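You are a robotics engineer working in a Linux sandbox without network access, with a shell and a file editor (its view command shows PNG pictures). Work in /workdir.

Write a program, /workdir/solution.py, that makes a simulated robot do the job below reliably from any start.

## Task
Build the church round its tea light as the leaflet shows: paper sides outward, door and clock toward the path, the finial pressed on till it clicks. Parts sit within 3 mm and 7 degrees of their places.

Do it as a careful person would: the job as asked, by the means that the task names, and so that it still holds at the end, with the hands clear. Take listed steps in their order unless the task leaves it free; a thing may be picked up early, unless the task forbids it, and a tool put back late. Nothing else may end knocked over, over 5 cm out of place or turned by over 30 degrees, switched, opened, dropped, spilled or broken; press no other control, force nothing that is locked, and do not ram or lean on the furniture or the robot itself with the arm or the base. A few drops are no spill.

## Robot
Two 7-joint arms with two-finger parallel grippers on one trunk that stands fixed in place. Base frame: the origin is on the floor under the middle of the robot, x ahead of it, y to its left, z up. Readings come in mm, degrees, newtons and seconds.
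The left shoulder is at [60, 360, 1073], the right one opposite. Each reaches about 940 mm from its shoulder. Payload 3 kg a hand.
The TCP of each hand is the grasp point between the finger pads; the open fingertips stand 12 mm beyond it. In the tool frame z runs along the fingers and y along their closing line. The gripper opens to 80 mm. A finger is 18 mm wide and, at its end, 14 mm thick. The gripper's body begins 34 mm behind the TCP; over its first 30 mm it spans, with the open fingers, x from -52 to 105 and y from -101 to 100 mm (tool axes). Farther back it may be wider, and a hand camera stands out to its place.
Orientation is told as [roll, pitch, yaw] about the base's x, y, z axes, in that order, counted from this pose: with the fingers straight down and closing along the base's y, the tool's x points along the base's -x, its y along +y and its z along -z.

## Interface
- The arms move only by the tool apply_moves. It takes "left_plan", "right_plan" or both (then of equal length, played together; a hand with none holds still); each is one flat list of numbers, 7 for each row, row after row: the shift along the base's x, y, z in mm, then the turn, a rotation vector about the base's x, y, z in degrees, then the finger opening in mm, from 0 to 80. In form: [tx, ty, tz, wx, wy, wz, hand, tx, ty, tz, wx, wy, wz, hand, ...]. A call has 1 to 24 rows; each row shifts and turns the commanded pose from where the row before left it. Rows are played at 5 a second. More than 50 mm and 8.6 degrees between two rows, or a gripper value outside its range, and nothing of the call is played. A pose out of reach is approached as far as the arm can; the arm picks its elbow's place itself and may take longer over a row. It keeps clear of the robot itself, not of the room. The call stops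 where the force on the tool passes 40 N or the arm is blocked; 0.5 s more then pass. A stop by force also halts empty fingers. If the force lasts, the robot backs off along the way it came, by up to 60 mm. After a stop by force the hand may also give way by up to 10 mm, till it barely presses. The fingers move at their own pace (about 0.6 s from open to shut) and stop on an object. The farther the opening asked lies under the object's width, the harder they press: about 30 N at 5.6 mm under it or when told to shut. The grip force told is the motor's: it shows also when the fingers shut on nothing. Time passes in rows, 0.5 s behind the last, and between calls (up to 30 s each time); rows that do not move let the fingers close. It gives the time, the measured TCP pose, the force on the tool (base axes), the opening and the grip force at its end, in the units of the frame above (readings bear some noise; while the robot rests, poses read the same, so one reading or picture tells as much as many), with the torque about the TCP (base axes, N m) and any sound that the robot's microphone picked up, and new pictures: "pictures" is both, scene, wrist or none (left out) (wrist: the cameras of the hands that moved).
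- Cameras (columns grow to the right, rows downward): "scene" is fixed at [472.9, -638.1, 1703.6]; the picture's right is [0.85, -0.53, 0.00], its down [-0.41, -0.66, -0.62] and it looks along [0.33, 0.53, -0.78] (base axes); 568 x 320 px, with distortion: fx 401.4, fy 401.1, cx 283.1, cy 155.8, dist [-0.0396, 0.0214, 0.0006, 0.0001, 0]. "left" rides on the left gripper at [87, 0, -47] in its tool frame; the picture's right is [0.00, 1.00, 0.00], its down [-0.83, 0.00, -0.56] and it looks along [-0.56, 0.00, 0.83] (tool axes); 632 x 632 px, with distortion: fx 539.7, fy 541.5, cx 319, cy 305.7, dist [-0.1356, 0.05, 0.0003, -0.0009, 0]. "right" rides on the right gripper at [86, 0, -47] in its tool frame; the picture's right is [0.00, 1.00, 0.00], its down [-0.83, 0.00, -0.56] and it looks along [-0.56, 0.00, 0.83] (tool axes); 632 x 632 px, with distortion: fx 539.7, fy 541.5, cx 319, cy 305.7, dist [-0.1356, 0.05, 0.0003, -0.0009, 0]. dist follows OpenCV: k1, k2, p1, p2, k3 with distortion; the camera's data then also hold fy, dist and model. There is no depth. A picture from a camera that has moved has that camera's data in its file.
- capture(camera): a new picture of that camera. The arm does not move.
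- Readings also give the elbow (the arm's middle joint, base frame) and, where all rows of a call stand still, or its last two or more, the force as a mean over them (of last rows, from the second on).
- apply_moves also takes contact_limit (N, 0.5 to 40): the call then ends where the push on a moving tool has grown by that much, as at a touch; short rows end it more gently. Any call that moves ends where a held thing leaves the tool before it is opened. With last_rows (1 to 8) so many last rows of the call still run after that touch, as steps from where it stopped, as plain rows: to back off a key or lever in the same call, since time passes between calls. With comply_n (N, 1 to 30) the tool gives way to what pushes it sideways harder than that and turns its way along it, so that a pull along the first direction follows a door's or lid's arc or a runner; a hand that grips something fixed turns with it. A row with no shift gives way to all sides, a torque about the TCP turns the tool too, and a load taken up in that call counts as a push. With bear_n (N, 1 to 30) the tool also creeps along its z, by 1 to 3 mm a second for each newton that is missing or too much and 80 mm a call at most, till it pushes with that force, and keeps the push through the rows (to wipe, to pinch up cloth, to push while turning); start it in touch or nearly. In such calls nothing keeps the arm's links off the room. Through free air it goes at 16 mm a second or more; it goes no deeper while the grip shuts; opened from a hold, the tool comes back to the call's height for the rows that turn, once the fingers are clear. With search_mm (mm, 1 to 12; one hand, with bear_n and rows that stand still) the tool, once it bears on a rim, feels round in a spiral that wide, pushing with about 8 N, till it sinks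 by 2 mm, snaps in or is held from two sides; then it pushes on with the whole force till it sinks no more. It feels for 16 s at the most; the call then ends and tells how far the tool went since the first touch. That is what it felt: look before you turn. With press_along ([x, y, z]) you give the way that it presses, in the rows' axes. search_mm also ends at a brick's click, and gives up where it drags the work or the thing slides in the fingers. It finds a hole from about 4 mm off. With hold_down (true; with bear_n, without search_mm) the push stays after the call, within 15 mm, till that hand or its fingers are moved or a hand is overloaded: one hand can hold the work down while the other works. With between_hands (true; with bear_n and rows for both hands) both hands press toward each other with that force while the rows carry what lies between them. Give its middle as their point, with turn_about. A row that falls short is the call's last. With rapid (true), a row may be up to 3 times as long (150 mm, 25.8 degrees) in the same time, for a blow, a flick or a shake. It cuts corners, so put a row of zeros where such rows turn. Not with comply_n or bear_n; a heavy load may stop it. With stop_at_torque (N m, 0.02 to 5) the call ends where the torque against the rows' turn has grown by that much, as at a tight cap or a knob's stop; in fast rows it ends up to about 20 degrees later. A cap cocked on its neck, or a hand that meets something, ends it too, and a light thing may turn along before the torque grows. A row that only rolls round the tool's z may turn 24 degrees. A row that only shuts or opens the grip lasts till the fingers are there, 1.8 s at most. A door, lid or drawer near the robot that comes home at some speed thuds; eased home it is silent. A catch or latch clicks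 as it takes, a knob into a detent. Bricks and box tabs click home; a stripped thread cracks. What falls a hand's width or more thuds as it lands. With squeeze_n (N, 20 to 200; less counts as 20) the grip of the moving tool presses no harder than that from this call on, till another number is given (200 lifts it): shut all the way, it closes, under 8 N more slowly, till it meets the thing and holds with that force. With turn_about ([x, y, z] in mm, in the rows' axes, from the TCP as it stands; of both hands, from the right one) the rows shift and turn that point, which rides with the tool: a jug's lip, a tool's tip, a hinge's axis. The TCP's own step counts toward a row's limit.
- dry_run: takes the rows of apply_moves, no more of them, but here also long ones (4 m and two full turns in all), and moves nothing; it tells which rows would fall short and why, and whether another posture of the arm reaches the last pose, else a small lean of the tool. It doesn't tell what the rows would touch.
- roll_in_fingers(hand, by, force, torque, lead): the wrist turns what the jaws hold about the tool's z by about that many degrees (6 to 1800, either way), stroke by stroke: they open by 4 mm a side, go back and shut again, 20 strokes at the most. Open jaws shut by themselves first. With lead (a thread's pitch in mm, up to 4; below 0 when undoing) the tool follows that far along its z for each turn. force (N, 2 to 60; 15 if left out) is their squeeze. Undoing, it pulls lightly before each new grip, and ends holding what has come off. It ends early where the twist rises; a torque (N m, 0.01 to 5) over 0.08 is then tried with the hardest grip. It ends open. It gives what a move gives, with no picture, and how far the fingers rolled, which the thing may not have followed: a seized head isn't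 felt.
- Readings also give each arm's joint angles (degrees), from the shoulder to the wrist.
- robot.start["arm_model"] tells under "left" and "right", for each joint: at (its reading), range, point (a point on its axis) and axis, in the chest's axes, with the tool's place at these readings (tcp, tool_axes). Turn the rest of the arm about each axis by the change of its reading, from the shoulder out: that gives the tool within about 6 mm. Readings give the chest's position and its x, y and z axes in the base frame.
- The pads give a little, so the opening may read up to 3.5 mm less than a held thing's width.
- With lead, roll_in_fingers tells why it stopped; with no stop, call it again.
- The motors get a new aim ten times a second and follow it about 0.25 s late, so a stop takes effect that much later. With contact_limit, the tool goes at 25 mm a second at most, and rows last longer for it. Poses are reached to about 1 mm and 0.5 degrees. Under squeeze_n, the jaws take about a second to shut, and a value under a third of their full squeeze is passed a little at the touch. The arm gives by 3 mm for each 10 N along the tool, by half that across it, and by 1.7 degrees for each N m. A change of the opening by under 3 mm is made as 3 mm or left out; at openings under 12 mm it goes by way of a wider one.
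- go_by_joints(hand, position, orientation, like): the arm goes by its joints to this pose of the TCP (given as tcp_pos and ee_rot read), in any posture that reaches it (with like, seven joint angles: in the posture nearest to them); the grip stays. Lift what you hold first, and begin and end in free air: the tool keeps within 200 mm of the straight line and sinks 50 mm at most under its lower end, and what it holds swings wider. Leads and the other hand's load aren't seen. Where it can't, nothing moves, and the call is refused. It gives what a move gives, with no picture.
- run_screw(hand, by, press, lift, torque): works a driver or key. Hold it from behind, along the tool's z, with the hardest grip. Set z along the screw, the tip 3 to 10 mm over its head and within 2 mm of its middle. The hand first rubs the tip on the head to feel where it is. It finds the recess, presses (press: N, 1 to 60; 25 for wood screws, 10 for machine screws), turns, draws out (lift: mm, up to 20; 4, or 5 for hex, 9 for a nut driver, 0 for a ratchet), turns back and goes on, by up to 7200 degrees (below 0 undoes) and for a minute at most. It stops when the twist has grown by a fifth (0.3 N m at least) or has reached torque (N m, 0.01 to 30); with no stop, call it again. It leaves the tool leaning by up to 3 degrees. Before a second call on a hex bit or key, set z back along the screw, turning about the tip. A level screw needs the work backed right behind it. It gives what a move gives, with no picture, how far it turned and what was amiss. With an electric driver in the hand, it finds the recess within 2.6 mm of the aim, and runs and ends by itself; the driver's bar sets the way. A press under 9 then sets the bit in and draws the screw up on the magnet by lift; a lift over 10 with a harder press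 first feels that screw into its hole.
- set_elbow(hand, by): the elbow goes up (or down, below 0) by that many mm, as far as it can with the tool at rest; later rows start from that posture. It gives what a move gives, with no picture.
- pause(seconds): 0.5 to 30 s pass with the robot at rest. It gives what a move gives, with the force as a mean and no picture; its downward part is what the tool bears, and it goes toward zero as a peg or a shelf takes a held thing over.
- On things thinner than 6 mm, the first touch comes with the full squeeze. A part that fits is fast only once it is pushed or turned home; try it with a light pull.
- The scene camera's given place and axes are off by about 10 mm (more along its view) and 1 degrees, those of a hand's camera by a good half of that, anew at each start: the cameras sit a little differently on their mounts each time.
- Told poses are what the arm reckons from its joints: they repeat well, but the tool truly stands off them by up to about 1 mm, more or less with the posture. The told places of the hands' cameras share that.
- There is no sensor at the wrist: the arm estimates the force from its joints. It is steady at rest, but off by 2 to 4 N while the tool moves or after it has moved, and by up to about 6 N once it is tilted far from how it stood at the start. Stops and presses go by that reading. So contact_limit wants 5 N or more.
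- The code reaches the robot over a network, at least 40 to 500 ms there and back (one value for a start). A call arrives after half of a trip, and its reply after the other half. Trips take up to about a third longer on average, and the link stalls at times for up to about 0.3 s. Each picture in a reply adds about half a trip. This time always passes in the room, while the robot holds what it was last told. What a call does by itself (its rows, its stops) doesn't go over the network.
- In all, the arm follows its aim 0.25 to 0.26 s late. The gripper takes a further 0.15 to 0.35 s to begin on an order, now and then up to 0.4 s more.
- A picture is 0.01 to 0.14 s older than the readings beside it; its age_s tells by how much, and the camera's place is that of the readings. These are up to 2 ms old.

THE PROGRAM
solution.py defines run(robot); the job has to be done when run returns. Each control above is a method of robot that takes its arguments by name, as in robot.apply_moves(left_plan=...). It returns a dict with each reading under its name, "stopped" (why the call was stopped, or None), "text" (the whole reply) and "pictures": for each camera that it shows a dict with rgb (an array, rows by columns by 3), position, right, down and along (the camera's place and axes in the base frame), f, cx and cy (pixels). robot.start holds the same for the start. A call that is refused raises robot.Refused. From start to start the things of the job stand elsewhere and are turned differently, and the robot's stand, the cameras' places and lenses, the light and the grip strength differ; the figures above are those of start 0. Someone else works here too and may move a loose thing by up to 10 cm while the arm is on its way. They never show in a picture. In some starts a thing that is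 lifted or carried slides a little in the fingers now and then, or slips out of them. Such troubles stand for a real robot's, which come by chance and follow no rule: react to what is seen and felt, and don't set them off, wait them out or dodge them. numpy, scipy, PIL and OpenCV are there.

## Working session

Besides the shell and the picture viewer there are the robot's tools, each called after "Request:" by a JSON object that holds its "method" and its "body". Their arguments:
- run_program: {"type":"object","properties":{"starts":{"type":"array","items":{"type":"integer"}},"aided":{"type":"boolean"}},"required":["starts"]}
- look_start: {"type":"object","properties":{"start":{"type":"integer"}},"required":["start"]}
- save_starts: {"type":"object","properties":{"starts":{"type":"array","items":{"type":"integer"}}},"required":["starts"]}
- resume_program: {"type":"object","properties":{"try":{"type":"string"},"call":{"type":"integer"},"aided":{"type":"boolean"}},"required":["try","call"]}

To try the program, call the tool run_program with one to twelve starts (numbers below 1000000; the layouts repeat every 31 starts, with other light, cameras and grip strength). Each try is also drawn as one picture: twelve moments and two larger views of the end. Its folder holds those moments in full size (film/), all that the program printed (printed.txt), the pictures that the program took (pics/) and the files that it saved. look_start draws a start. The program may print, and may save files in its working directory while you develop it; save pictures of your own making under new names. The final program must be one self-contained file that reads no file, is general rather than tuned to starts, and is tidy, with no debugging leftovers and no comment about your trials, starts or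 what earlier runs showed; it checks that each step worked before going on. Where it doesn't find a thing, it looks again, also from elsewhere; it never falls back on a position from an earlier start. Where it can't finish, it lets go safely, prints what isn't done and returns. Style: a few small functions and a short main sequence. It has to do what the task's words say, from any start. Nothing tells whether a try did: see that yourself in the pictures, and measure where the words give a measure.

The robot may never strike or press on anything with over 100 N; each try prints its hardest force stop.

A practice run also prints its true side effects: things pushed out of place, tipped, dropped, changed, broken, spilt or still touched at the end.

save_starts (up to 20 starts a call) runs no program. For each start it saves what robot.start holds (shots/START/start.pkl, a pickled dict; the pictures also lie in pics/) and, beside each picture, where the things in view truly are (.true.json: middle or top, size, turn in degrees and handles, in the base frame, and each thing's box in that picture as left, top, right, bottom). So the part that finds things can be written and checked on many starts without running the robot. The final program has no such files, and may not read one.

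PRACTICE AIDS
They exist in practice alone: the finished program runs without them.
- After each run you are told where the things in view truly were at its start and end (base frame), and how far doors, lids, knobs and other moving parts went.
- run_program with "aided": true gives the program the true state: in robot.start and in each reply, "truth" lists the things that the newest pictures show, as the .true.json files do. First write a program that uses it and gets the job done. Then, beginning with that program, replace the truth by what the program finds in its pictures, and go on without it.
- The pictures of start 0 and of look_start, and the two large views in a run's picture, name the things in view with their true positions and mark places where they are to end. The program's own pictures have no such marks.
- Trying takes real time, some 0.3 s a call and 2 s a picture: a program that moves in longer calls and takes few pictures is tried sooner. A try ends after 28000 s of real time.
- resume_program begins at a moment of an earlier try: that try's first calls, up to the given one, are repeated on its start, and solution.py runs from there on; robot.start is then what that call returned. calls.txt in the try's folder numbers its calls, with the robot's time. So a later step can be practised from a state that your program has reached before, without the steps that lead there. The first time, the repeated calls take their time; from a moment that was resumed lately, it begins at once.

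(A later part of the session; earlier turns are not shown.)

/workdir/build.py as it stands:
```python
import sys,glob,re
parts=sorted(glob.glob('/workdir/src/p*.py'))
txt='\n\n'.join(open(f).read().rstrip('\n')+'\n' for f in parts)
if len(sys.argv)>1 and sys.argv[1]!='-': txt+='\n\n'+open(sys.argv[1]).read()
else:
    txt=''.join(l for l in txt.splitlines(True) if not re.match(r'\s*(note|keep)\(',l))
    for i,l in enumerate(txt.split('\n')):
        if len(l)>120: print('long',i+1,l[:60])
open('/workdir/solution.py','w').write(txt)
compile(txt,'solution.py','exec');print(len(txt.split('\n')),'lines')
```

```bash
cd /workdir && python3 build.py && sed -n 1,520p solution.py
```

```text
1843 lines
import collections
import contextlib
import functools

import cv2
import numpy as np
from scipy.ndimage import gaussian_filter1d
from scipy.optimize import least_squares
from scipy.spatial import ConvexHull
from scipy.spatial.transform import Rotation

# ---------------------------------------------------------------- poses (4 x 4, mm)

UP = np.array([0.0, 0.0, 1.0])


def pose(at=(0, 0, 0), roll=0, pitch=0, yaw=0):
    T = np.eye(4)
    T[:3, :3] = Rotation.from_euler("xyz", [roll, pitch, yaw], degrees=True).as_matrix()
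    T[:3, 3] = at
    return T


def frame(at, axes):
    """The pose of a point and three axes."""
    T = pose(at)
    T[:3, :3] = Rotation.from_matrix(np.array(axes).T).as_matrix()
    return T


def inv(T):
    return np.linalg.inv(T)


def carry(T, points):
    return np.asarray(points, float) @ T[:3, :3].T + T[:3, 3]


def spread(poses, points):
    return points @ poses[:, :3, :3].transpose(0, 2, 1) + poses[:, None, :3, 3]


def raised(T, height):
    return pose((0, 0, height)) @ T


def backed(tool, distance):
    """A tool pose drawn back as steeply as the pads allow."""
    return pose(distance * unit(UP - tool[2, 1] * tool[:3, 1])) @ tool


def twist(step):
    """The pose of a shift (mm) and a rotation vector (degrees)."""
    T = pose(step[:3])
    T[:3, :3] = Rotation.from_rotvec(step[3:], degrees=True).as_matrix()
    return T


def untwist(T):
    return np.r_[T[:3, 3], Rotation.from_matrix(T[:3, :3]).as_rotvec(degrees=True)]


def gap(A, B):
    """Distance and angle between two poses."""
    step = untwist(inv(A) @ B)
    return np.linalg.norm(step[:3]), np.linalg.norm(step[3:])


def heading(T):
    return np.degrees(np.arctan2(T[1, 0], T[0, 0]))


def lean(T):
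    return np.degrees(np.arccos(np.clip(T[2, 2], -1, 1)))


def unit(v):
    return v / np.maximum(np.linalg.norm(v, axis=-1, keepdims=True), 1e-9)


def first(row):
    return row[0]


# ---------------------------------------------------------------- shapes


class Solid:
    """A convex solid: its planes, and its edges with the normals of the faces that meet there."""

    def __init__(self, points, paint=None):
        hull = ConvexHull(np.asarray(points, float))
        self.paint = paint
        self.corners = hull.points[hull.vertices]
        self.triangles = hull.points[hull.simplices]
        self.normals = hull.equations[:, :3]
        self.planes = np.unique(hull.equations.round(5) + 0.0, axis=0)
        self.middle = (self.corners.min(0) + self.corners.max(0)) / 2
        self.radius = np.linalg.norm(self.corners - self.middle, axis=1).max()
        self.edges = [(*hull.points[np.delete(hull.simplices[i], k)], self.normals[i], self.normals[j])
                      for i, row in enumerate(hull.neighbors) for k, j in enumerate(row)
                      if i < j and self.normals[i] @ self.normals[j] < 0.99999]

    def distance(self, points):
        return (points @ self.planes[:, :3].T + self.planes[:, 3]).max(1)

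    def hides(self, eye, points):
        """Which sight lines from the eye to the points pass through the solid, and do not just graze it."""
        rays = points - eye
        near = np.linalg.norm(np.cross(unit(rays), self.middle - eye), axis=1) < self.radius
        start = self.planes[:, :3] @ eye + self.planes[:, 3] + 0.15
        rate = rays[near] @ self.planes[:, :3].T
        cross = -start / np.where(abs(rate) < 1e-9, 1e-9, rate)
        enter = np.where(rate < -1e-9, cross, 0).max(1, initial=0)
        leave = np.where(rate > -1e-9, cross, 1).min(1, initial=1)
        near[near] = enter < leave
        return near


@functools.lru_cache(None)
def skin(solid, step):
    """Points spread over a solid's faces."""
    points = []
    for corners in solid.triangles:
        count = int(np.linalg.norm(corners - np.roll(corners, 1, 0), axis=1).max() / step * 1.5) + 1
        shares = [(i, j, count - i - j) for i in range(count + 1) for j in range(count + 1 - i)]
        points.append(np.array(shares) @ corners / count)
    points = np.vstack([solid.corners] + points)
    return points[np.unique(np.floor(points / step + 0.5), axis=0, return_index=True)[1]]


def skins(solids, step):
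    return np.vstack([skin(solid, step) for solid in solids])


class Shape:
    """Solids and flat outlines, with points spread along all their edges. Marks are solids that repaint the skin."""

    def __init__(self, solids, outlines=(), marks=(), step=2.0):
        self.solids, self.outlines, self.marks, self.step, self.paint = solids, outlines, marks, step, solids[0].paint
        self.corners = np.vstack([s.corners for s in solids])
        self.middle = (self.corners.min(0) + self.corners.max(0)) / 2
        edges = [e for s in solids for e in s.edges]
        edges += [(a, b, n, n) for line, n in outlines for a, b in zip(line, np.roll(line, -1, 0))]
        rows = []
        for a, b, left, right in edges:
            count = max(1, int(np.linalg.norm(b - a) / step))
            rows += [(a + (b - a) * (i + 0.5) / count, unit(b - a), left, right) for i in range(count)]
        self.points, self.along, self.left, self.right = np.array(rows, float).transpose(1, 0, 2)
        bend = (self.left * self.right).sum(1)
        self.sharp = (bend < 0.85) | (bend > 0.99999)

    def dots(self):
        """Points on the skin, by paint."""
        points = skins(self.solids, 1.5 * self.step)
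        paints = np.array([s.paint for s in self.solids for _ in skin(s, 1.5 * self.step)], object)
        for mark in self.marks:
            paints[mark.distance(points) < 0] = mark.paint
        return {paint: points[paints == paint] for paint in dict.fromkeys(paints) if paint}

    def bearing(self, placed):
        """This shape joined with the bare solids of shapes placed in its frame."""
        solids = [Solid(carry(T, solid.corners)) for shape, T in placed for solid in shape.solids]
        return Shape(self.solids + solids, self.outlines, self.marks, self.step) if solids else self

    def hides(self, eye, points):
        return np.any([s.hides(eye, points) for s in self.solids], axis=0)

    def showing(self, eye):
        """Indices of the edge points that an eye, given in the shape's frame, can see."""
        sight = unit(eye - self.points)
        left, right = (self.left * sight).sum(1), (self.right * sight).sum(1)
        index = np.flatnonzero((left * right < 0) | (self.sharp & (np.minimum(left, right) > 0.1)))
        return index[~self.hides(eye, self.points[index])]


def unhidden(eye, points, placed):
    """Which points an eye sees with none of the placed shapes before them."""
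    clear = np.ones(len(points), bool)
    for shape, T in placed:
        back = inv(T)
        clear[clear] = ~shape.hides(carry(back, eye), carry(back, points[clear]))
    return clear


def square(x, y, z, at=(0, 0)):
    return [(at[0] + i * x, at[1] + j * y, z) for i, j in ((-1, -1), (1, -1), (1, 1), (-1, 1))]


def circle(radius, z, at=(0, 0), count=24):
    angles = np.arange(count) * 2 * np.pi / count
    return [(at[0] + radius * np.cos(a), at[1] + radius * np.sin(a), z) for a in angles]


def box(x, y, z, paint=None):
    return Solid([(i, j, k) for i in x for j in y for k in z], paint)


def turned(profile, paint=None):
    return Solid([p for radius, z in profile for p in circle(radius, z)], paint)


def slab(outline, y, paint=None):
    return Solid([(x, j, z) for x, z in outline for j in y], paint)


def dial(radius, z):
    return [(x, z + y) for x, y, _ in circle(radius, 0)]


# ---------------------------------------------------------------- the kit and the hand, in their own frames
# A part's origin is the middle of its underside; its front (paper, clock, path) faces -y.

DOWN = pose(pitch=180)
SLOTS = (-63, -21, 21, 63)
STUB = -24.7
PAPER = (-4, -2.9)
OBLONG = [(-48, 0), (48, 0), (48, 66), (-48, 66)]
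GABLE = [(-44, 0), (44, 0), (44, 74), (0, 118), (-44, 74)]


def chamfered(x, y, z, cut, paint):
    x, y = sorted(x), sorted(y)
    top = [(i, j, z[1]) for i in (x[0] + cut, x[1] - cut) for j in (y[0] + cut, y[1] - cut)]
    return Solid([(i, j, k) for i in x for j in y for k in (z[0], z[1] - cut)] + top, paint)


def peg(z, y=0):
    return chamfered((-6, 6), (y - 6, y + 6), (z, z + 8), 1.5, "wood")


def base_shape():
    inner, groove, outer, across = (-9, -3.35), (-3.35, 3.35), (3.35, 9), (-9, 9)
    bars = ((groove, groove), (inner, inner), (outer, (-9, 3.35)), (across, outer))
    posts = [chamfered(i * (48 + np.array(x)), j * (52 + np.array(y)), (20, 82.2), 1.2, "white")
             for i in (-1, 1) for j in (-1, 1) for x, y in bars]
    holes = [circle(19.7, 20, count=40), circle(11.55, 20, (-98, -30)), circle(11.55, 20, (98, -30))]
    return Shape([box((-120, 120), (-75, 75), (0.4, 20), "white")] + posts, [(np.array(h), UP) for h in holes],
                 [Solid([(x, y, z + i) for x, y, z in hole for i in (-1, 1)], "wood") for hole in holes], 4)


def roof_shape():
    halves = [slab([(0, 60), (i * 59.9, 0), (i * 53.7, 0), (0, 53.7)], (-66, 66), "green") for i in (-1, 1)]
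    stub = [slab([(0, 59.9), (i * 17, 43), (i * 17, 83), (0, 83)], (STUB - 17, STUB + 17), "white") for i in (-1, 1)]
    return Shape(halves + stub + [peg(83, STUB)], step=2.5)


def block_shape(height, paint, marks=()):
    return Shape([box((-17, 17), (-17, 17), (0, height), paint), peg(height)], marks=marks, step=1.5)


def wall_shape(outline, marks):
    return Shape([slab(outline, (-3, 3), "wood")], marks=[slab(outline, PAPER, "paper")] + marks)


BASE = base_shape()
ROOF = roof_shape()
HOLDER = Shape([box((-58, 58), (-82.5, 82.5), (0, 18), "wood")], step=3)
WALL = wall_shape(OBLONG, [box((x - 7, x + 7), PAPER, (17, 47), "gold") for x in (-24, 0, 24)])
DOOR_GABLE = wall_shape(GABLE, [box((-13, 13), PAPER, (0, 47), "red")])
BLUE_GABLE = wall_shape(GABLE, [slab(dial(16, 59), PAPER, "blue")])
CLOCK = block_shape(30, "red", [slab(dial(10, 15.5), (-18, -16), "dial")])
BELFRY = block_shape(40, "white")
SPIRE = Shape([Solid(square(17, 17, 0) + square(17, 17, 16.6) + square(5, 5, 55), "green"),
               turned([(2.5, 55), (2.5, 61.5), (1, 63)], "wood")], step=1.5)
FINIAL = Shape([turned([(7, 0), (7, 11)], "gold"),
                turned([(7, 11), (9.5, 14.2), (9.5, 21.7), (2.2, 30)], "gold")], step=1)
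TEA_LIGHT = Shape([turned([(19, 0), (19, 18)], "white"), turned([(2.5, 18), (4.5, 24), (0.7, 36)], "gold")], step=1.5)
TREE = Shape([turned([(12, 16), (17.5, 26), (17, 42), (2, 95)], "bristle"), turned([(10.9, 0), (10.9, 16)], "wood")])
LEAFLET = Shape([Solid([(x, y, z) for x in (-210, 210) for y, z in ((0, 5.5), (150, 265.5), (152, 264), (2, 4))],
                       "white")], step=8)


@functools.lru_cache(None)
def hand_shape(opening, whole=True):
    """The fingers at an opening and, if whole, the gripper's body, its camera and the wrist."""
    solids = []
    for side in (-1, 1):
        def level(half, near, far, z):
            return [(x, side * (opening / 2 + y), z) for x in (-half, half) for y in (near, far)]
        solids += [Solid(level(9, 0, 14, 12) + level(9, 0, 15, -6.5)),
                   Solid(level(10, 6, 16, -6.5) + level(11, 12, 28, -25) + level(11, 12, 28, -34))]
    if whole:
        solids += [Solid(square(20, 101, -34) + square(31, 104, -100) + square(31, 95, -150)),
                   box((-52, -26), (-19, 19), (-84, -44)),
                   slab([(71, -62), (91, -45), (108, -64), (92, -83), (25, -104), (25, -90)], (-18, 18))]
    return Shape(solids, step=5)


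def tip_shape(opening):
    """The bright plates that the hand's camera sees on the fingertips."""
    return Shape([box((10.08, 10.1), side * (opening / 2 + np.array([9, 13.8])), (-6.65, 8.85), "white")
                  for side in (-1, 1)], step=1)


# ---------------------------------------------------------------- pictures and edge fitting

NUDGES = [twist(0.1 * axis) for axis in np.eye(6)]
PAINTS = {"white": ((-0.04, 0.05), (-0.1, 0.05), (0.9, 9)),
          "paper": ((-0.01, 0.07), (-0.16, -0.02), (0.5, 9)),
          "dial": ((-0.02, 0.22), (-0.28, 0.02), (0.3, 9)),
          "wood": ((0.08, 0.25), (-0.36, -0.17), (0.2, 9)),
          "gold": ((0.08, 0.3), (-1.3, -0.42), (0.1, 9)),
          "red": ((0.45, 1.3), (-0.15, 0.15), (-0.1, 9)),
          "green": ((-0.55, -0.28), (-0.25, -0.08), (0.1, 9)),
          "blue": ((-0.6, -0.1), (0.2, 0.9), (-0.2, 9)),
          "bristle": ((-0.05, 0.07), (-0.1, 0.03), (0.35, 1.25))}


def disc(radius):
    return cv2.getStructuringElement(cv2.MORPH_ELLIPSE, (2 * radius + 1,) * 2)


class View:
    """One picture, from a camera at tool @ mount. Blinds are the placed shapes of the fingers before it."""

    def __init__(self, picture, tool, mount, blinds):
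        self.tool, self.mount, self.blinds = tool, mount, blinds
        self.focal = np.array([picture["f"], picture.get("fy", picture["f"])], float)
        self.centre = np.array([picture["cx"], picture["cy"]], float)
        self.dist = np.array(picture.get("dist", np.zeros(5)), float)
        self.rgb = np.asarray(picture["rgb"], np.uint8)
        self.size = np.array(self.rgb.shape[1::-1])
        self.grains, self.tints = {}, {}

    @property
    def camera(self):
        return self.tool @ self.mount

    def lens(self, points):
        x, y = (points[:, :2] / np.maximum(points[:, 2:], 1)).T.clip(-1.3, 1.3)
        k1, k2, p1, p2, k3 = self.dist
        r = x * x + y * y
        scale = 1 + r * (k1 + r * (k2 + r * k3))
        bent = [x * scale + 2 * p1 * x * y + p2 * (r + 2 * x * x), y * scale + p1 * (r + 2 * y * y) + 2 * p2 * x * y]
        return np.column_stack(bent) * self.focal + self.centre

    def project(self, points):
        return self.lens(carry(inv(self.camera), points))

    def inside(self, pixels, border=3):
        return ((pixels >= border) & (pixels <= self.size - 1 - border)).all(1)

    def rays(self, pixels):
        plain = (np.asarray(pixels, float).reshape(-1, 1, 2) - self.centre) / self.focal
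        plain = cv2.undistortPoints(plain, np.eye(3), self.dist)[:, 0]
        return np.column_stack([plain, np.ones(len(plain))]) @ self.camera[:3, :3].T

    def ground(self, pixels, z):
        """Where the sight lines of pixels meet the level z."""
        eye, rays = self.camera[:3, 3], self.rays(pixels)
        return eye + rays * ((z - eye[2]) / np.minimum(rays[:, 2:], -1e-3))

    def free(self, points, others=()):
        """Which points lie in the picture with neither the hand nor one of the other things before them."""
        return self.inside(self.project(points)) & unhidden(self.camera[:3, 3], points, self.blinds + list(others))

    def edges(self, shape, T, others=()):
        """The visible edge points of a shape: index, pixel and the edge's normal in the picture."""
        index = shape.showing(carry(inv(T), self.camera[:3, 3]))
        index = index[self.free(carry(T, shape.points[index]), others)]
        pixels = self.project(carry(T, shape.points[index]))
        along = self.project(carry(T, shape.points[index] + 0.2 * shape.along[index])) - pixels
        return index, pixels, unit(along)[:, ::-1] * [1, -1]

    def cover(self, placed):
        """The pixels that placed shapes take up."""
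        mask = np.zeros(self.rgb.shape[:2], np.uint8)
        for shape, T in placed:
            for solid in shape.solids:
                corners = carry(inv(self.camera) @ T, solid.corners)
                if corners[:, 2].min() > 1:
                    cv2.fillConvexPoly(mask, cv2.convexHull(np.rint(self.lens(corners)).astype(np.int32)), 1)
        return mask

    def vacant(self, others):
        """The pixels well clear of the hand and the other things."""
        return cv2.dilate(self.cover(self.blinds + list(others)), np.ones((7, 7), np.uint8)) == 0

    def colours(self):
        """Per pixel, the logarithms of redness, blueness and brightness against the dark counter."""
        image = cv2.GaussianBlur(self.rgb.astype(np.float32), (0, 0), 1) + 8
        level = image.mean(2)
        image = np.log(image / np.median(image[level <= np.percentile(level, 40)], axis=0))
        return np.dstack([image[..., 0] - image[..., 1], image[..., 2] - image[..., 1], image.max(2)])

    def tint(self, paint):
        """Per pixel, how well it matches a paint, from 0 to 1."""
        if paint not in self.tints:
            low, high = np.array(PAINTS[paint], np.float32).T
            miss = np.maximum(low - self.colours, self.colours - high).clip(0) / np.float32([0.04, 0.05, 0.2])
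            match = np.exp(-np.square(miss).sum(2))
            if paint == "bristle":
                level = self.colours[..., 2]
                rough = cv2.medianBlur(abs(level - cv2.GaussianBlur(level, (0, 0), 2.5)), 5)
                match *= np.clip(cv2.GaussianBlur(rough, (0, 0), 3) / 0.016 - 0.4, 0, 1)
                match = cv2.morphologyEx(cv2.medianBlur(match, 5), cv2.MORPH_OPEN, disc(6))
            self.tints[paint] = match
        return self.tints[paint]

    def grain(self, blur):
        """Per pixel, the direction of the colour steps near it as a doubled-angle vector of length 0 to 1."""
        if blur not in self.grains:
            image = cv2.GaussianBlur(np.sqrt(self.rgb.astype(np.float32) + 20) * 24, (0, 0), 1.0)
            x, y = (cv2.Sobel(image, -1, *axis, scale=1 / 8) for axis in ((1, 0), (0, 1)))
            tensor = np.dstack([(x * x - y * y).sum(2), (2 * x * y).sum(2), (x * x + y * y).sum(2)])
            tensor = cv2.GaussianBlur(tensor[..., :2] / (tensor[..., 2:] + 20), (0, 0), blur)
            self.grains[blur] = tensor * max(1, blur / 1.5)
        return self.grains[blur]

    def steps(self, pixels, normals, reach):
        """The three strongest colour steps across each edge point: offsets in pixels, and strengths."""
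        offsets = np.arange(-reach - 2.5, reach + 2.6, 0.5)
        image, profile = self.rgb.astype(np.float32), 0
        for side in (-1.2, 0, 1.2):
            middle = pixels + side * normals[:, ::-1] * [1, -1]
            where = (middle[:, None] + offsets[:, None] * normals[:, None]).astype(np.float32)
            profile = profile + cv2.remap(image, where, None, cv2.INTER_LINEAR, borderMode=cv2.BORDER_REPLICATE) / 3
        slope = np.linalg.norm(gaussian_filter1d(profile, 1.3, axis=1, order=1), axis=2) * 2
        before, here, after = slope[:, 3:-5], slope[:, 4:-4], slope[:, 5:-3]
        peaks = np.where((here > before) & (here >= after), here, 0)
        where = offsets[4:-4] + 0.25 * (before - after) / np.minimum(before - 2 * here + after, -1e-6)
        best = np.argsort(-peaks, axis=1)[:, :3]
        return np.take_along_axis(where, best, 1), np.take_along_axis(peaks, best, 1)


def pixel_slopes(view, points, axes):
    """How the pixels of points move per unit of each part of a twist about the given axes, a pose."""
    pixels, local = view.project(points), carry(inv(axes), points)
    return np.array([view.project(carry(axes @ nudge, local)) - pixels for nudge in NUDGES]) / 0.1


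def match_edges(view, shape, T, axes, reach, others):
    """Per visible edge point: how a twist moves it across its edge, its miss in pixels, and a weight."""
    index, pixels, normals = view.edges(shape, T, others)
    if len(index) < 4:
        return np.zeros((0, 6)), np.zeros(0), np.zeros(0)
    offsets, strengths = view.steps(pixels, normals, reach)
    trust = np.clip((strengths - 2.5) / 10, 0, 1) * (strengths / (strengths[:, :1] + 1e-6)) ** 0.5
    weights = trust / (1 + (offsets / (0.4 * reach)) ** 2) ** 2
    best = weights.argmax(1)[:, None]
    slopes = (pixel_slopes(view, carry(T, shape.points[index]), axes) * normals).sum(2).T
    return slopes, np.take_along_axis(offsets, best, 1)[:, 0], np.take_along_axis(weights, best, 1)[:, 0]


def fit(views, shape, T, pivot, slack, others=(), reaches=(6, 4, 3, 2, 2)):
    """Slide a shape's edges onto the pictures. Slack is how far it may stray, per axis of the pivot, a frame
    that rides on the shape. Gives the pose and the share of the visible edge that was found there."""
    stiffness, strayed = 1 / np.square(np.array(slack, float)), np.zeros(6)
    for reach in reaches:
        matches = [match_edges(view, shape, T, T @ pivot, reach, others) for view in views]
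        slopes, misses, weights = (np.concatenate(part) for part in zip(*matches))
        if len(misses) < 8:
            return T, 0.0
        robust = weights
        for _ in range(4):
            weighted = slopes.T * robust
            step = np.linalg.solve(weighted @ slopes + np.diag(stiffness), weighted @ misses - stiffness * strayed)
            robust = weights / (1 + ((misses - slopes @ step) / (0.3 * reach)) ** 2)
        T, strayed = T @ pivot @ twist(step) @ inv(pivot), strayed + step
    return T, float(np.mean((weights > 0.03) & (abs(misses - slopes @ step) < 1.2)))


def grid(spans, step):
    """All twists within the half widths given per axis; step is one number or one per axis."""
    axes = [np.linspace(-half, half, 2 * int(np.ceil(half / size)) + 1)
            for half, size in zip(spans, np.broadcast_to(step, 6))]
    return np.stack(np.meshgrid(*axes), -1).reshape(-1, 6)


def search(views, shape, guesses, pivot, twists, blur=2.0, others=(), keep=3, paint=False):
    """The poses, among the guesses moved by the small twists, that lie best along the pictures' edges
    and, if asked, on the shape's paint."""
    def sample(view, image, points, T):
        shifts = np.tensordot(twists, pixel_slopes(view, points, T @ pivot), 1)
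        where = np.rint(view.project(points) + shifts).astype(int).clip(0, view.size - 1)
        return image[where[..., 1], where[..., 0]]

    found, dots = [], shape.dots[shape.paint]
    dots = dots[::len(dots) // 60 + 1]
    for T in guesses:
        total, count = np.zeros(len(twists)), 0
        for view in views:
            index, _, normals = view.edges(shape, T, others)
            some = np.unique(np.linspace(0, len(index) - 1, min(len(index), 160)).astype(int))
            grain, (x, y) = sample(view, view.grain(blur), carry(T, shape.points[index[some]]), T), normals[some].T
            total += grain[..., 0] @ (x * x - y * y) + grain[..., 1] @ (2 * x * y)
            count += len(some)
            if paint:
                total += len(some) * sample(view, view.tint(shape.paint), carry(T, dots), T).mean(1)
        for _ in range(keep if len(guesses) < 4 else 1):
            best = total.argmax()
            found.append((total[best] / (count + 10), T @ pivot @ twist(twists[best]) @ inv(pivot)))
            total[np.linalg.norm(twists - twists[best], axis=1) < 3] = -1e3
    return [T for _, T in sorted(found, key=first, reverse=True)[:keep]]


def best_fit(views, shape, starts, pivot, slack, others=(), reaches=(6, 4, 3, 2, 2)):
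    return max((fit(views, shape, T, pivot, slack, others, reaches) for T in starts), key=lambda pair: pair[1])


def level_pivot(shape, T):
    """A frame in the middle of a shape that is level when the shape stands at T."""
    pivot = pose(shape.middle)
    if lean(T) > 20:
        pivot[:3, :3] = T[:3, :3].T
    return pivot


# ---------------------------------------------------------------- finding things

CELL = 4.0


def patch(shape, rest):
    """The middle and the half sides of the low part of a shape that lies in a rest."""
    corners = carry(rest, shape.corners)
    corners = corners[corners[:, 2] < 70]
```

```bash
cd /workdir && sed -n 520,1000p solution.py
```

```text
    corners = corners[corners[:, 2] < 70]
    return (corners.min(0) + corners.max(0)) / 2, np.ptp(corners[:, :2], axis=0).clip(18, None) / 2


def spots(views, shape, rest, centre, radius, others, count):
    """The places near centre, a point on the table, where a patch of the shape's paint and size stands out."""
    middle, half = patch(shape, rest)
    ticks = np.arange(-radius, radius + 1, CELL)
    cells = np.stack(np.meshgrid(ticks, ticks, [min(middle[2], 30)]), -1)[:, :, 0] + centre
    tint, seen = np.zeros((2, len(ticks), len(ticks)))
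    for view in views:
        pixels = view.project(cells.reshape(-1, 3)).reshape(*tint.shape, 2).astype(np.float32)
        pixels[np.linalg.norm(cells - view.camera[:3, 3], axis=2) > 750] = -9
        vacant = view.vacant(others).astype(np.float32)
        tint += cv2.remap(view.tint(shape.paint) * vacant, pixels, None, cv2.INTER_LINEAR)
        seen += cv2.remap(vacant, pixels, None, cv2.INTER_LINEAR)
    tint = cv2.morphologyEx(((tint + 0.1) / (seen + 0.25)).astype(np.float32), cv2.MORPH_CLOSE, np.ones((5, 5)))
    score = 0
    reach = int(np.hypot(*half) / CELL) + 7
    plane = np.stack(np.meshgrid(*[np.arange(-reach, reach + 1) * CELL] * 2), -1)
    for yaw in np.arange(0, 180, 600 / half.max() if half.max() > 30 else 180):
        out = (abs(plane @ pose(yaw=yaw)[:2, :2]) - half).max(2)
        inside, ring = out < -1, (out > 7) & (out < 24)
        score = np.maximum(score, cv2.filter2D(tint, -1, inside / inside.sum() - ring / ring.sum()))
    found = []
    while len(found) < count and score.max() > 0.1:
        found.append(cells[np.unravel_index(score.argmax(), score.shape)] * [1, 1, 0] + centre * UP)
        score[np.linalg.norm((cells - found[-1])[..., :2], axis=2) < 1.3 * half.max() + 12] = 0
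    return found


def best_views(views, point, others, count=3):
    """The views that show a point best: near, unhidden and well inside the picture."""
    def merit(view):
        margin = (view.size / 2 - abs(view.project(point[None])[0] - view.size / 2)).min()
        return min(margin, 90) * (0.2 + view.free(point[None], others)[0]) / np.linalg.norm(view.camera[:3, 3] - point)
    return sorted((view for view in views if merit(view) > 0), key=lambda view: -merit(view))[:count]


def likeness(views, shape, T, others):
    """How well the paints show on a shape standing at T, how much its paint shows round it,
    and the share of it that the best view has in sight."""
    matches, halo, sight = collections.defaultdict(list), [], 0
    for view in views:
        shown = []
        for paint, dots in shape.dots.items():
            dots = carry(T, dots[~shape.hides(carry(inv(T), view.camera[:3, 3]), dots)])
            free = view.free(dots, others)
            x, y = np.rint(view.project(dots[free])).astype(int).T
            matches[paint] += view.tint(paint)[y, x].tolist()
            shown += free.tolist()
        away, sight = cv2.distanceTransform(1 - view.cover([(shape, T)]), cv2.DIST_L2, 3), max(sight, np.mean(shown))
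        halo += view.tint(shape.paint)[(away > 4) & (away < 12) & view.vacant(others)].tolist()
    weights = {paint: len(match) ** 0.25 for paint, match in matches.items() if len(match) > 5}
    inside = sum(weight * np.mean(matches[paint]) for paint, weight in weights.items())
    return inside / (sum(weights.values()) + 0.1), sum(halo) / (len(halo) + 20), sight


def facing(eye, shape, T):
    """Those dots of the last mark on the front of a shape standing at T that face an eye."""
    dots = carry(T, shape.dots[shape.marks[-1].paint])
    return dots[unit(eye - dots) @ T[:3, 1] < -0.22]


def painted(views, shape, T, others):
    """How well its last mark shows on the front of a shape standing at T; below 0 if no picture shows that place."""
    scores, paint = [], shape.marks[-1].paint
    for view in views:
        dots = facing(view.camera[:3, 3], shape, T)
        x, y = np.rint(view.project(dots[view.free(dots, others)])).astype(int).T
        if len(x) > 0.25 * len(shape.dots[paint]):
            scores.append(view.tint(paint)[y, x].mean())
    return np.percentile(scores, 75) if scores else -1


def apart(shape, T, others):
    """Whether a shape at T is another thing than those that are known already."""
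    return all(np.linalg.norm(carry(T, shape.middle) - carry(at, other.middle)) > 24 for other, at in others)


def locate(views, shape, guesses, others, spans, slack=(3, 3, 0.3, 0.01, 0.01, 3)):
    """The best pose within spans (per axis of a level frame) of the guesses, and its merit, from 0 to about 1."""
    pivot, coarse = level_pivot(shape, guesses[0]), max(1, max(spans[:3]) / 8)
    degree = np.degrees(1.5 * coarse / np.linalg.norm(shape.corners[:, :2] - shape.middle[:2], axis=1).max())
    twists = grid(spans, (coarse, coarse, 2 * coarse, degree, degree, degree))
    found = []
    for T in search(views, shape, guesses, pivot, twists, 1 + coarse, others, 6 if shape is FINIAL else 4, True):
        T, share = fit(views, shape, T, pivot, slack, others)
        paint, halo, sight = likeness(views, shape, T, others)
        found.append(((share + paint - halo) / 2 * min(1, sight / (0.1 if shape is LEAFLET else 0.4)), T))
    return max(found, key=first)


def find(views, shape, rests, turns, centre, radius, others, count, enough=0.72, rise=0):
    """Poses of a shape lying in one of its rests near centre, with their merits, the best first."""
    found = []
    for spot in spots(views, shape, rests[0], centre, radius, others, count):
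        if found and max(map(first, found)) > enough:
            break
        near = best_views(views, spot + patch(shape, rests[0])[0] * UP, others)
        for rest in rests if near else ():
            size, whole = np.ptp(shape.corners, axis=0).max(), 360 if lean(rest) > 20 else 360 / turns
            step = 0 if whole < 20 else 30 if size < 70 else 15
            middle = pose(-patch(shape, rest)[0] * [1, 1, 0]) @ rest
            guesses = [pose(spot, yaw=yaw) @ middle for yaw in np.arange(0, whole, step or 360)]
            span = np.clip(size / 2.5, 10, 24)
            slack = (3, 3, 0.3 + rise / 4, 0.01, 0.01, 3)
            merit, T = locate(near, shape, guesses, others, (span, span, rise, 0, 0, step / 2), slack)
            found.append((merit, T))
            if 0.35 < merit < 0.85:
                finer = locate(near, shape, [T], others, (7, 7, 0, 0, 0, step / 6), slack)
                found[-1] = max(found[-1], finer, key=first)
    return sorted(found, key=first, reverse=True)


def scan(views, shape, poses):
    """How well a shape lies along the pictures' edges and on its paints, at many poses that differ by a shift."""
    def pixels(view, points):
        return view.project(spread(poses, points).reshape(-1, 3)).reshape(len(poses), -1, 2).astype(np.float32)

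    total = 0
    for view in views:
        eye = carry(inv(poses.mean(0)), view.camera[:3, 3])
        index = shape.showing(eye)
        index = index[::len(index) // 36 + 1]
        where = pixels(view, shape.points[index])
        x, y = unit(pixels(view, shape.points[index] + shape.along[index]) - where).transpose(2, 0, 1)
        grain = cv2.remap(view.grain(4), where, None, cv2.INTER_NEAREST)
        shown = {paint: dots[~shape.hides(eye, dots)] for paint, dots in shape.dots.items()}
        tints = [cv2.remap(view.tint(paint), pixels(view, dots[::int(len(dots) ** 0.6)]), None, cv2.INTER_NEAREST)
                 for paint, dots in shown.items() if len(dots)]
        total += (grain[..., 0] * (y * y - x * x) - grain[..., 1] * 2 * x * y).mean(1) + np.hstack(tints).mean(1) / 2
    return total / len(views)


def landings(views, shape, turn, cells, room):
    """The two best poses, with their scores, of a shape that is turned so and has come down over one of the cells."""
    poses = np.tile(turn @ pose(-shape.middle), (len(cells), 1, 1))
    poses[:, :3, 3] += cells
    points = spread(poses, skins(shape.solids, 8))
    heights = room.heights(points, 0)
    drop = (np.minimum(heights, room.table + 20) - points[..., 2]).max(1) + turn[2, 3]
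    poses[:, 2, 3] += drop
    buried = (heights > np.maximum(points[..., 2] + drop[:, None] + 3, room.table + 22)).mean(1)
    scores = scan(views, shape, poses) - np.minimum(3 * buried, 0.5)
    elsewhere = np.linalg.norm(cells - cells[scores.argmax()], axis=1) > 25
    return [(scores[i], poses[i]) for i in (scores.argmax(), np.where(elsewhere, scores, -9).argmax())]


def settle(views, shape, T, room, others):
    """The merit and the pose that refine a rough one: level or, if that fits clearly better, leaning."""
    pivot, found = pose(shape.middle) @ frame((0, 0, 0), T[:3, :3]), []
    for spans, steps, slack, bonus in (((6, 6, 0, 0, 0, 10), 2, (3, 3, 0.3, 0.01, 0.01, 3), 0.04),
                                       ((4, 4, 9, 10, 10, 10), (2, 2, 3, 5, 5, 5), [3] * 6, 0)):
        start = search(views, shape, [T], pivot, grid(spans, steps), 2.5, others, 1, True)[0]
        fitted, share = fit(views, shape, start, pivot, slack, others, (8, 6, 4, 3, 2, 2))
        paint, halo, sight = likeness(views, shape, fitted, others)
        points = carry(fitted, np.vstack([shape.middle, skins(shape.solids, 4)]))
        depth = np.min([solid.distance(carry(inv(at), points)) for other, at in others for solid in other.solids], 0)
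        buried = np.mean((depth < -1.5) & (points[:, 2] > room.table + 21) | (points[:, 2] < room.table - 3))
        merit = (2 * share + paint - halo) / 3 * min(1, sight / 0.4) - 3 * buried + bonus
        found.append((merit * (depth[0] > 1), fitted))
    return max(found, key=first)


def rummage(views, shape, turns, centre, radius, room, others):
    """The merit and the pose of a shape that has fallen near centre and lies about in one of the turns."""
    cells = grid((radius, radius, 0, 0, 0, 0), 6 if radius > 50 else 3)[:, :3]
    cells = cells[np.linalg.norm(cells, axis=1) < radius] + centre * [1, 1, 0]
    rough = sorted((pair for turn in turns for pair in landings(views, shape, turn, cells, room)), key=first)
    return max((settle(views, shape, T, room, others) for _, T in rough[-14:]), key=first)


# ---------------------------------------------------------------- arms

BALL = unit(np.array([p for p in np.ndindex(5, 5, 5) if 0 in p or 4 in p]) - 2.0)
FOREARM = ((0, 0, 55), (0, 40, 55), (0, 80, 53), (55, 90, 42), (105, 85, 42), (155, 60, 48), (210, 20, 58),
           (265, 0, 60), (320, 0, 60), (375, 0, 60))


class Trouble(Exception):
    """A step did not go as planned. The weight tells how much of the patience for a part that uses up."""

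    def __init__(self, why, weight=1):
        super().__init__(why)
        self.weight = weight


class Lost(Trouble):
    """A thing is not where it was thought to be, and has to be looked for."""

    def __init__(self, why, *things, weight=1):
        super().__init__(why, weight)
        for thing in things:
            thing.lost = True


class Chain:
    """An arm's kinematics, for many postures at once."""

    def __init__(self, model, chest):
        self.zero = np.array(model["at"], float)
        self.points = carry(chest, model["point"])
        self.axes = unit(np.array(model["axis"], float)) @ chest[:3, :3].T
        self.home = chest @ frame(model["tcp"], model["tool_axes"])
        low, high = np.array(model["range"], float).T
        self.low = np.maximum(low + 5, [-160, -70, -65, 33, -115, -20, -360])
        self.high = np.minimum(high - 5, [160, 85, 65, 165, 115, 170, 360])

    def forward(self, joints):
        """Tool poses, and the points and axes of the joints."""
        turn, shift, points, axes = np.eye(3)[None], np.zeros((len(joints), 3)), [], []
        for angle, point, axis in zip((joints - self.zero).T, self.points, self.axes):
            points.append(turn @ point + shift)
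            axes.append(turn @ axis + 0 * shift)
            turn = turn @ Rotation.from_rotvec(np.outer(angle, axis), degrees=True).as_matrix()
            shift = points[-1] - turn @ point
        tools = np.tile(np.eye(4), (len(joints), 1, 1))
        tools[:, :3, :3], tools[:, :3, 3] = turn, shift
        return tools @ self.home, np.stack(points, 1), np.stack(axes, 1)

    def follow(self, targets, joints, rounds=16):
        """Postures for the targets, reached from the given ones, and which of them got there."""
        joints, reached, busy = np.array(joints, float), np.zeros(len(targets), bool), np.arange(len(targets))
        for _ in range(rounds):
            now, wanted = joints[busy], targets[busy]
            tools, points, axes = self.forward(now)
            turn = Rotation.from_matrix(wanted[:, :3, :3] @ tools[:, :3, :3].transpose(0, 2, 1))
            error = np.hstack([wanted[:, :3, 3] - tools[:, :3, 3], 3 * turn.as_rotvec(degrees=True)])
            reached[busy] = np.linalg.norm(error, axis=1) < 0.5
            slopes = np.concatenate([np.radians(np.cross(axes, tools[:, None, :3, 3] - points)), 3 * axes], 2)
            ease = np.tile([1, 1, 0.15, 1, 0.6, 1, 1], (len(now), 1))
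            for _ in range(2):
                eased = slopes * ease[..., None]
                step = (eased @ np.linalg.solve(slopes.transpose(0, 2, 1) @ eased + 0.1 * np.eye(6),
                                                error[..., None]))[..., 0]
                ease[((now >= self.high) & (step > 0)) | ((now <= self.low) & (step < 0))] = 1e-4
            step *= np.minimum(1, 25 / (abs(step).max(1, keepdims=True) + 1e-9))
            joints[busy] = np.where(reached[busy, None], now, np.clip(now + step, self.low, self.high))
            busy = busy[~reached[busy]]
            if not len(busy):
                break
        return joints, reached

    def strain(self, joints):
        """How awkward postures are: near their limits, stretched or twisted."""
        room = np.minimum(joints - self.low, self.high - joints)
        return (np.clip(1 - room / 20, 0, 1) ** 2).sum(1) * 2 + (joints[:, 2] / 50) ** 2 + (joints[:, 4] / 90) ** 2

    def outline(self, joints):
        """Tool poses, and points on balls that stand for the forearm and the wrist."""
        tools, points, axes = self.forward(joints)
        wrist, down = points[:, 5], tools[:, :3, 2]
        along = axes[:, 4] * np.sign(self.axes[4] @ (self.points[5] - self.points[3]))
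        inward = unit(np.cross(points[:, 6] - wrist, down)) * np.sign(self.axes[0, 2])
        balls = [(wrist - back * along + aside * inward, radius) for back, aside, radius in FOREARM]
        balls += [(tools[:, :3, 3] - back * down, 46) for back in (150, 190, 230, 260)]
        return tools, np.concatenate([centre[:, None] + radius * BALL for centre, radius in balls], 1)

    def solve(self, targets, barred=None):
        """The easiest posture for each target and its strain, which is infinite where there is none."""
        reach = targets[:, :3, 3] - 200 * targets[:, :3, 2] - self.points[0]
        swing = np.degrees(np.arctan2(reach[:, 1], reach[:, 0])) * np.sign(self.axes[0, 2])
        seeds = np.array([[-0.6 * elbow, 20, elbow, 90, 0, 70, wrist] for elbow in (0, -40, 40)
                          for wrist in (-160, -45, 70)])[:, None] + np.outer(swing, np.eye(7)[0])
        joints, reached = self.follow(np.tile(targets, (len(seeds), 1, 1)), seeds.reshape(-1, 7), 20)
        if barred and reached.any():
            reached[reached] = ~barred(joints[reached])
        strain = np.where(reached, self.strain(joints), np.inf).reshape(len(seeds), -1)
        return joints.reshape(seeds.shape)[strain.argmin(0), np.arange(len(targets))], strain.min(0)


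class Arm:
    """One arm with its gripper. Its camera stands at tool @ mount and its load, if any, at tool @ hold.
    Moves count from aim, the commanded pose, which is kept in step with the readings.
    Bumps are the postures in which it has met something on its way."""

    def __init__(self, robot, name):
        start, picture = robot.start, robot.start["pictures"][name]
        self.robot, self.name, self.side = robot, name, 1 if name == "left" else -1
        self.chain = Chain(start["arm_model"][name], frame(start["chest position"], start["chest axes"]))
        self.calibrated, self.parked, self.load, self.hold, self.aim, self.clicks = False, False, None, None, None, 0
        self.bumps = np.zeros((0, 7))
        self.read(start)
        self.mount = inv(self.tool) @ frame(picture["position"], [picture[k] for k in ("right", "down", "along")])
        self.grip = min(80.0, self.opening)

    def read(self, reply):
        self.reply = reply
        self.tool = pose(reply[f"{self.name}_tcp_pos"], *reply[f"{self.name}_ee_rot"]) @ DOWN
        self.joints = np.array(reply[f"{self.name}_joint angles"], float)
        self.opening = float(reply[f"{self.name}_opening"])
        self.push = float(reply[f"{self.name}_contact_force"][2])
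        self.clicks += any(sound in str(reply.get("heard")) for sound in ("snap", "click"))
        if reply["stopped"] or "out of reach" in reply["text"] or self.aim is None:
            self.aim = self.tool.copy()
        elif abs(self.push) < 8:
            self.aim = self.aim @ twist(0.6 * untwist(inv(self.aim) @ self.tool))
        if self.load and (self.opening < 1.5 or "left the tool" in str(reply["stopped"])):
            thing, self.load = self.load, None
            thing.last = self.tool @ self.hold
            raise Lost("it slipped out of the fingers", thing)

    def trace(self, poses, **options):
        """Pass through poses, one a row; False if the move was stopped."""
        for done in range(0, len(poses), 24):
            plan = []
            for T in poses[done:done + 24]:
                plan += [*(T - self.aim)[:3, 3].tolist(), *untwist(T @ inv(self.aim))[3:].tolist(), self.grip]
                self.aim = T.copy()
            try:
                self.read(self.robot.apply_moves(**{f"{self.name}_plan": plan}, **options))
            except self.robot.Refused as refusal:
                self.aim = self.tool.copy()
                raise Trouble(f"a move was refused: {refusal}") from refusal
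            if self.reply["stopped"]:
                return False
        return True

    def move(self, T, pace, **options):
        """Go straight to a pose at pace mm a row; False if the move was stopped."""
        way, (length, angle) = untwist(inv(self.aim) @ T), gap(self.aim, T)
        count = 1 + int(max(length / pace, angle / min(7, pace / 2)))
        return self.trace([self.aim @ twist(way * (i + 1) / count) for i in range(count)], **options)

    def go(self, T, pace=15.0, **options):
        if max(gap(self.aim, T)) > 0.1 and not self.move(T, pace, **options):
            raise Trouble(f"the {self.name} hand met something")

    def descend(self, T):
        """Go to a pose through air that should be free, ready to stop at a touch."""
        self.go(T, 5, contact_limit=12)

    def swing(self, joints):
        """Go by the joints into a posture or, if the robot refuses that, by rows along the same way."""
        far = abs(joints - self.joints).max()
        if far < 1:
            return
        tool = self.chain.forward(joints[None])[0][0]
        angles = Rotation.from_matrix((tool @ DOWN)[:3, :3]).as_euler("xyz", degrees=True)
        try:
            reply = self.robot.go_by_joints(hand=self.name, position=tool[:3, 3].tolist(),
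                                            orientation=angles.tolist(), like=joints.tolist())
            self.aim = tool
            self.read(reply)
        except self.robot.Refused:
            self.trace(self.chain.forward(np.linspace(self.joints, joints, int(far / 1.5) + 3)[1:])[0])
        if self.reply["stopped"]:
            self.bumps = np.vstack([self.bumps, self.joints])
            raise Trouble(f"the {self.name} arm met something")

        self.grip = float(np.clip(opening, 0, 80))
        self.trace([self.aim])

    def look(self):
        self.trace([self.aim] * 2, pictures="wrist")
        picture = self.reply["pictures"].get(self.name) or self.robot.capture(camera=self.name)["pictures"][self.name]
        return View(picture, self.tool, self.mount, [(hand_shape(round(self.opening), False), self.tool)])


# ---------------------------------------------------------------- planning


class Room:
    """The heights of what stands on the table, on a 1 mm grid. What is clear of it is clear from above, too."""

    def __init__(self, table, placed):
        solids = [(solid, T) for shape, T in placed for solid in shape.solids]
        corners = np.vstack([carry(T, solid.corners) for solid, T in solids] + [np.zeros(3)])[:, :2]
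        self.origin = np.floor(corners.min(0)) - 40
        heights = np.full((np.ceil(corners.max(0)) + 40 - self.origin).astype(int), table, np.float32)
        for solid, T in solids:
            cells = carry(T, solid.corners)[:, :2] - self.origin
            (x0, y0), (x1, y1) = cells.min(0).astype(int), cells.max(0).astype(int) + 2
            a, b, c, d = (solid.planes @ inv(T)).T
            x, y = np.meshgrid(np.arange(x0, x1) + self.origin[0], np.arange(y0, y1) + self.origin[1], indexing="ij")
            z = (0.3 - a * x[..., None] - b * y[..., None] - d) / np.where(abs(c) < 1e-6, 1e-6, c)
            top, bottom = z[..., c > -1e-6].min(2), z[..., c <= -1e-6].max(2)
            heights[x0:x1, y0:y1] = np.maximum(heights[x0:x1, y0:y1], np.where(top >= bottom, top, table))
        self.table, self.maps = table, {0: heights}

    def heights(self, points, margin):
        """The heights under points, with all things grown by the margin."""
        if margin not in self.maps:
            self.maps[margin] = cv2.dilate(self.maps[0], disc(margin)) + 0.7 * margin
        cells = np.rint(points[..., :2] - self.origin).astype(int).clip(0, np.array(self.maps[0].shape) - 1)
        return self.maps[margin][cells[..., 0], cells[..., 1]]

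    def hits(self, points, margin):
        """Per row of points, whether one of them comes closer to something than the margin."""
        return (points[..., 2] < self.heights(points, margin)).any(-1)

    def crowding(self, tools, opening):
        """How tight the hand stands at each tool pose: 0 with room to spare, infinite where it would touch."""
        solids = hand_shape(round(opening)).solids
        fingers, body = spread(tools, skins(solids[:4], 3)), spread(tools, skins(solids[4:], 7))
        tight = self.hits(fingers, 3) + 1.0 * self.hits(body, 7) + self.hits(body, 15)
        tight += body[..., 2].min(1) < self.table + 24
        return np.where(self.hits(fingers, 1) | self.hits(body, 4), np.inf, 0.7 * tight)

    def blocks(self, arm, joints, margin):
        """In which postures the arm, its hand or its load come closer to something than the margin."""
        tools, links = arm.chain.outline(joints)
        points = skins(hand_shape(round(arm.opening)).solids, 10)
        if arm.load:
            points = np.vstack([points, carry(arm.hold, skins(arm.load.shape.solids, 8))])
        bumped = (abs(joints[:, None] - arm.bumps).max(2) < 10).any(1)
        return bumped | self.hits(spread(tools, points), margin) | self.hits(links, 15 if margin > 8 else 8)


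def rate(arm, room, tools, opening, rise):
    """Per tool pose, the cost of coming down to it from the height rise, and the posture at that height."""
    cost, postures = np.full(len(tools), np.inf), np.zeros((len(tools), 7))
    stretch = np.linalg.norm(tools[:, :3, 3] - 200 * tools[:, :3, 2] - arm.chain.points[0], axis=1)
    index = np.flatnonzero((abs(tools[:, 2, 1]) < 0.75) & (stretch < 830) & (arm.side * tools[:, 1, 3] > -260))
    cost[index] = room.crowding(tools[index], opening) + 8 * abs(tools[index, 2, 1])
    index = np.flatnonzero(cost < np.inf)
    if len(index):
        above = np.array([backed(tool, rise) for tool in tools[index]])
        high, strain = arm.chain.solve(above, lambda joints: room.hits(arm.chain.outline(joints)[1], 15))
        low, reached = arm.chain.follow(tools[index], high)
        reached &= ~room.hits(arm.chain.outline(low)[1], 15)
        cost[index] += np.where(reached, (strain + arm.chain.strain(low)) / 2, np.inf)
        postures[index] = high
    return cost, postures


def grasp_options(arm, room, choice, poses, spare, rise):
    """For each grip of a choice, on a part that counts as standing at any of the poses: the least cost,
    the tool pose and the posture above it."""
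    tools = poses @ np.array([grip.pose for grip in choice])[:, None]
    cost, postures = rate(arm, room, tools.reshape(-1, 4, 4), min(80, choice[0].width + 2 * spare), rise)
    best = cost.reshape(len(tools), -1).argmin(1) + np.arange(len(tools)) * len(poses)
    return cost[best], tools.reshape(-1, 4, 4)[best], postures[best]


def clearing(arm, room, joints):
    """The lowest tool pose and posture straight above a posture in which the arm stands clear."""
    tools = np.array([raised(arm.chain.forward(joints[None])[0][0], height) for height in range(0, 200, 10)])
    postures, reached = arm.chain.follow(tools, np.tile(joints, (len(tools), 1)))
    clear = reached & ~room.blocks(arm, postures, 12)
    best = clear.argmax() if clear.any() else max(0, reached.sum() - 1)
    return tools[best], postures[best]


def route(arm, room, goal):
    """Postures that lead the arm from where it stands to the goal posture, clear of the room."""
    def line(a, b):
        return np.linspace(a, b, int(abs(b - a).max() / 1.5) + 8)

    def leaves(a, b, margin):
        blocked = room.blocks(arm, line(a, b), margin)
        return not blocked[blocked.argmin():].any()

    def lifts(joints):
        tool = arm.chain.forward(joints[None])[0][0]
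        inward = unit((arm.chain.points[0] - tool[:3, 3]) * [1, 1, 0])
        ways = ((0, 0), (50, 0), (110, 0), (20, 70), (70, 70), (180, 30), (160, 150), (280, 100), (330, 250))
        targets = np.array([pose(up * UP + back * inward) @ tool for up, back in ways])
        postures = arm.chain.follow(targets, np.tile(joints, (len(ways), 1)))[0]
        return [(up + back, q) for (up, back), q in zip(ways, postures)
                if up == 0 or (q[3] > min(40, joints[3]) and leaves(joints, q, 3) and leaves(joints, q, 8))]

    ends = lifts(goal)
    pairs = sorted(((g + h, a, b) for g, a in lifts(arm.joints) for h, b in ends), key=first)
    for margin in (30, 12):
        for _, a, b in pairs:
            way = line(a, b)
            heights = arm.chain.forward(way)[0][:, 2, 3]
            if heights.min() > min(heights[0], heights[-1]) - 40 and not room.blocks(arm, way, margin).any():
                return list(np.linspace(a, b, int(abs(b - a).max() / 60) + 2)) + [goal]
    raise Trouble("no free way for the arm")


# ---------------------------------------------------------------- the things on the table

Grip = collections.namedtuple("Grip", "pose width cost")
UPRIGHT = [np.eye(4)]
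HALF_TURNS = [pose(), pose(yaw=180)]
```

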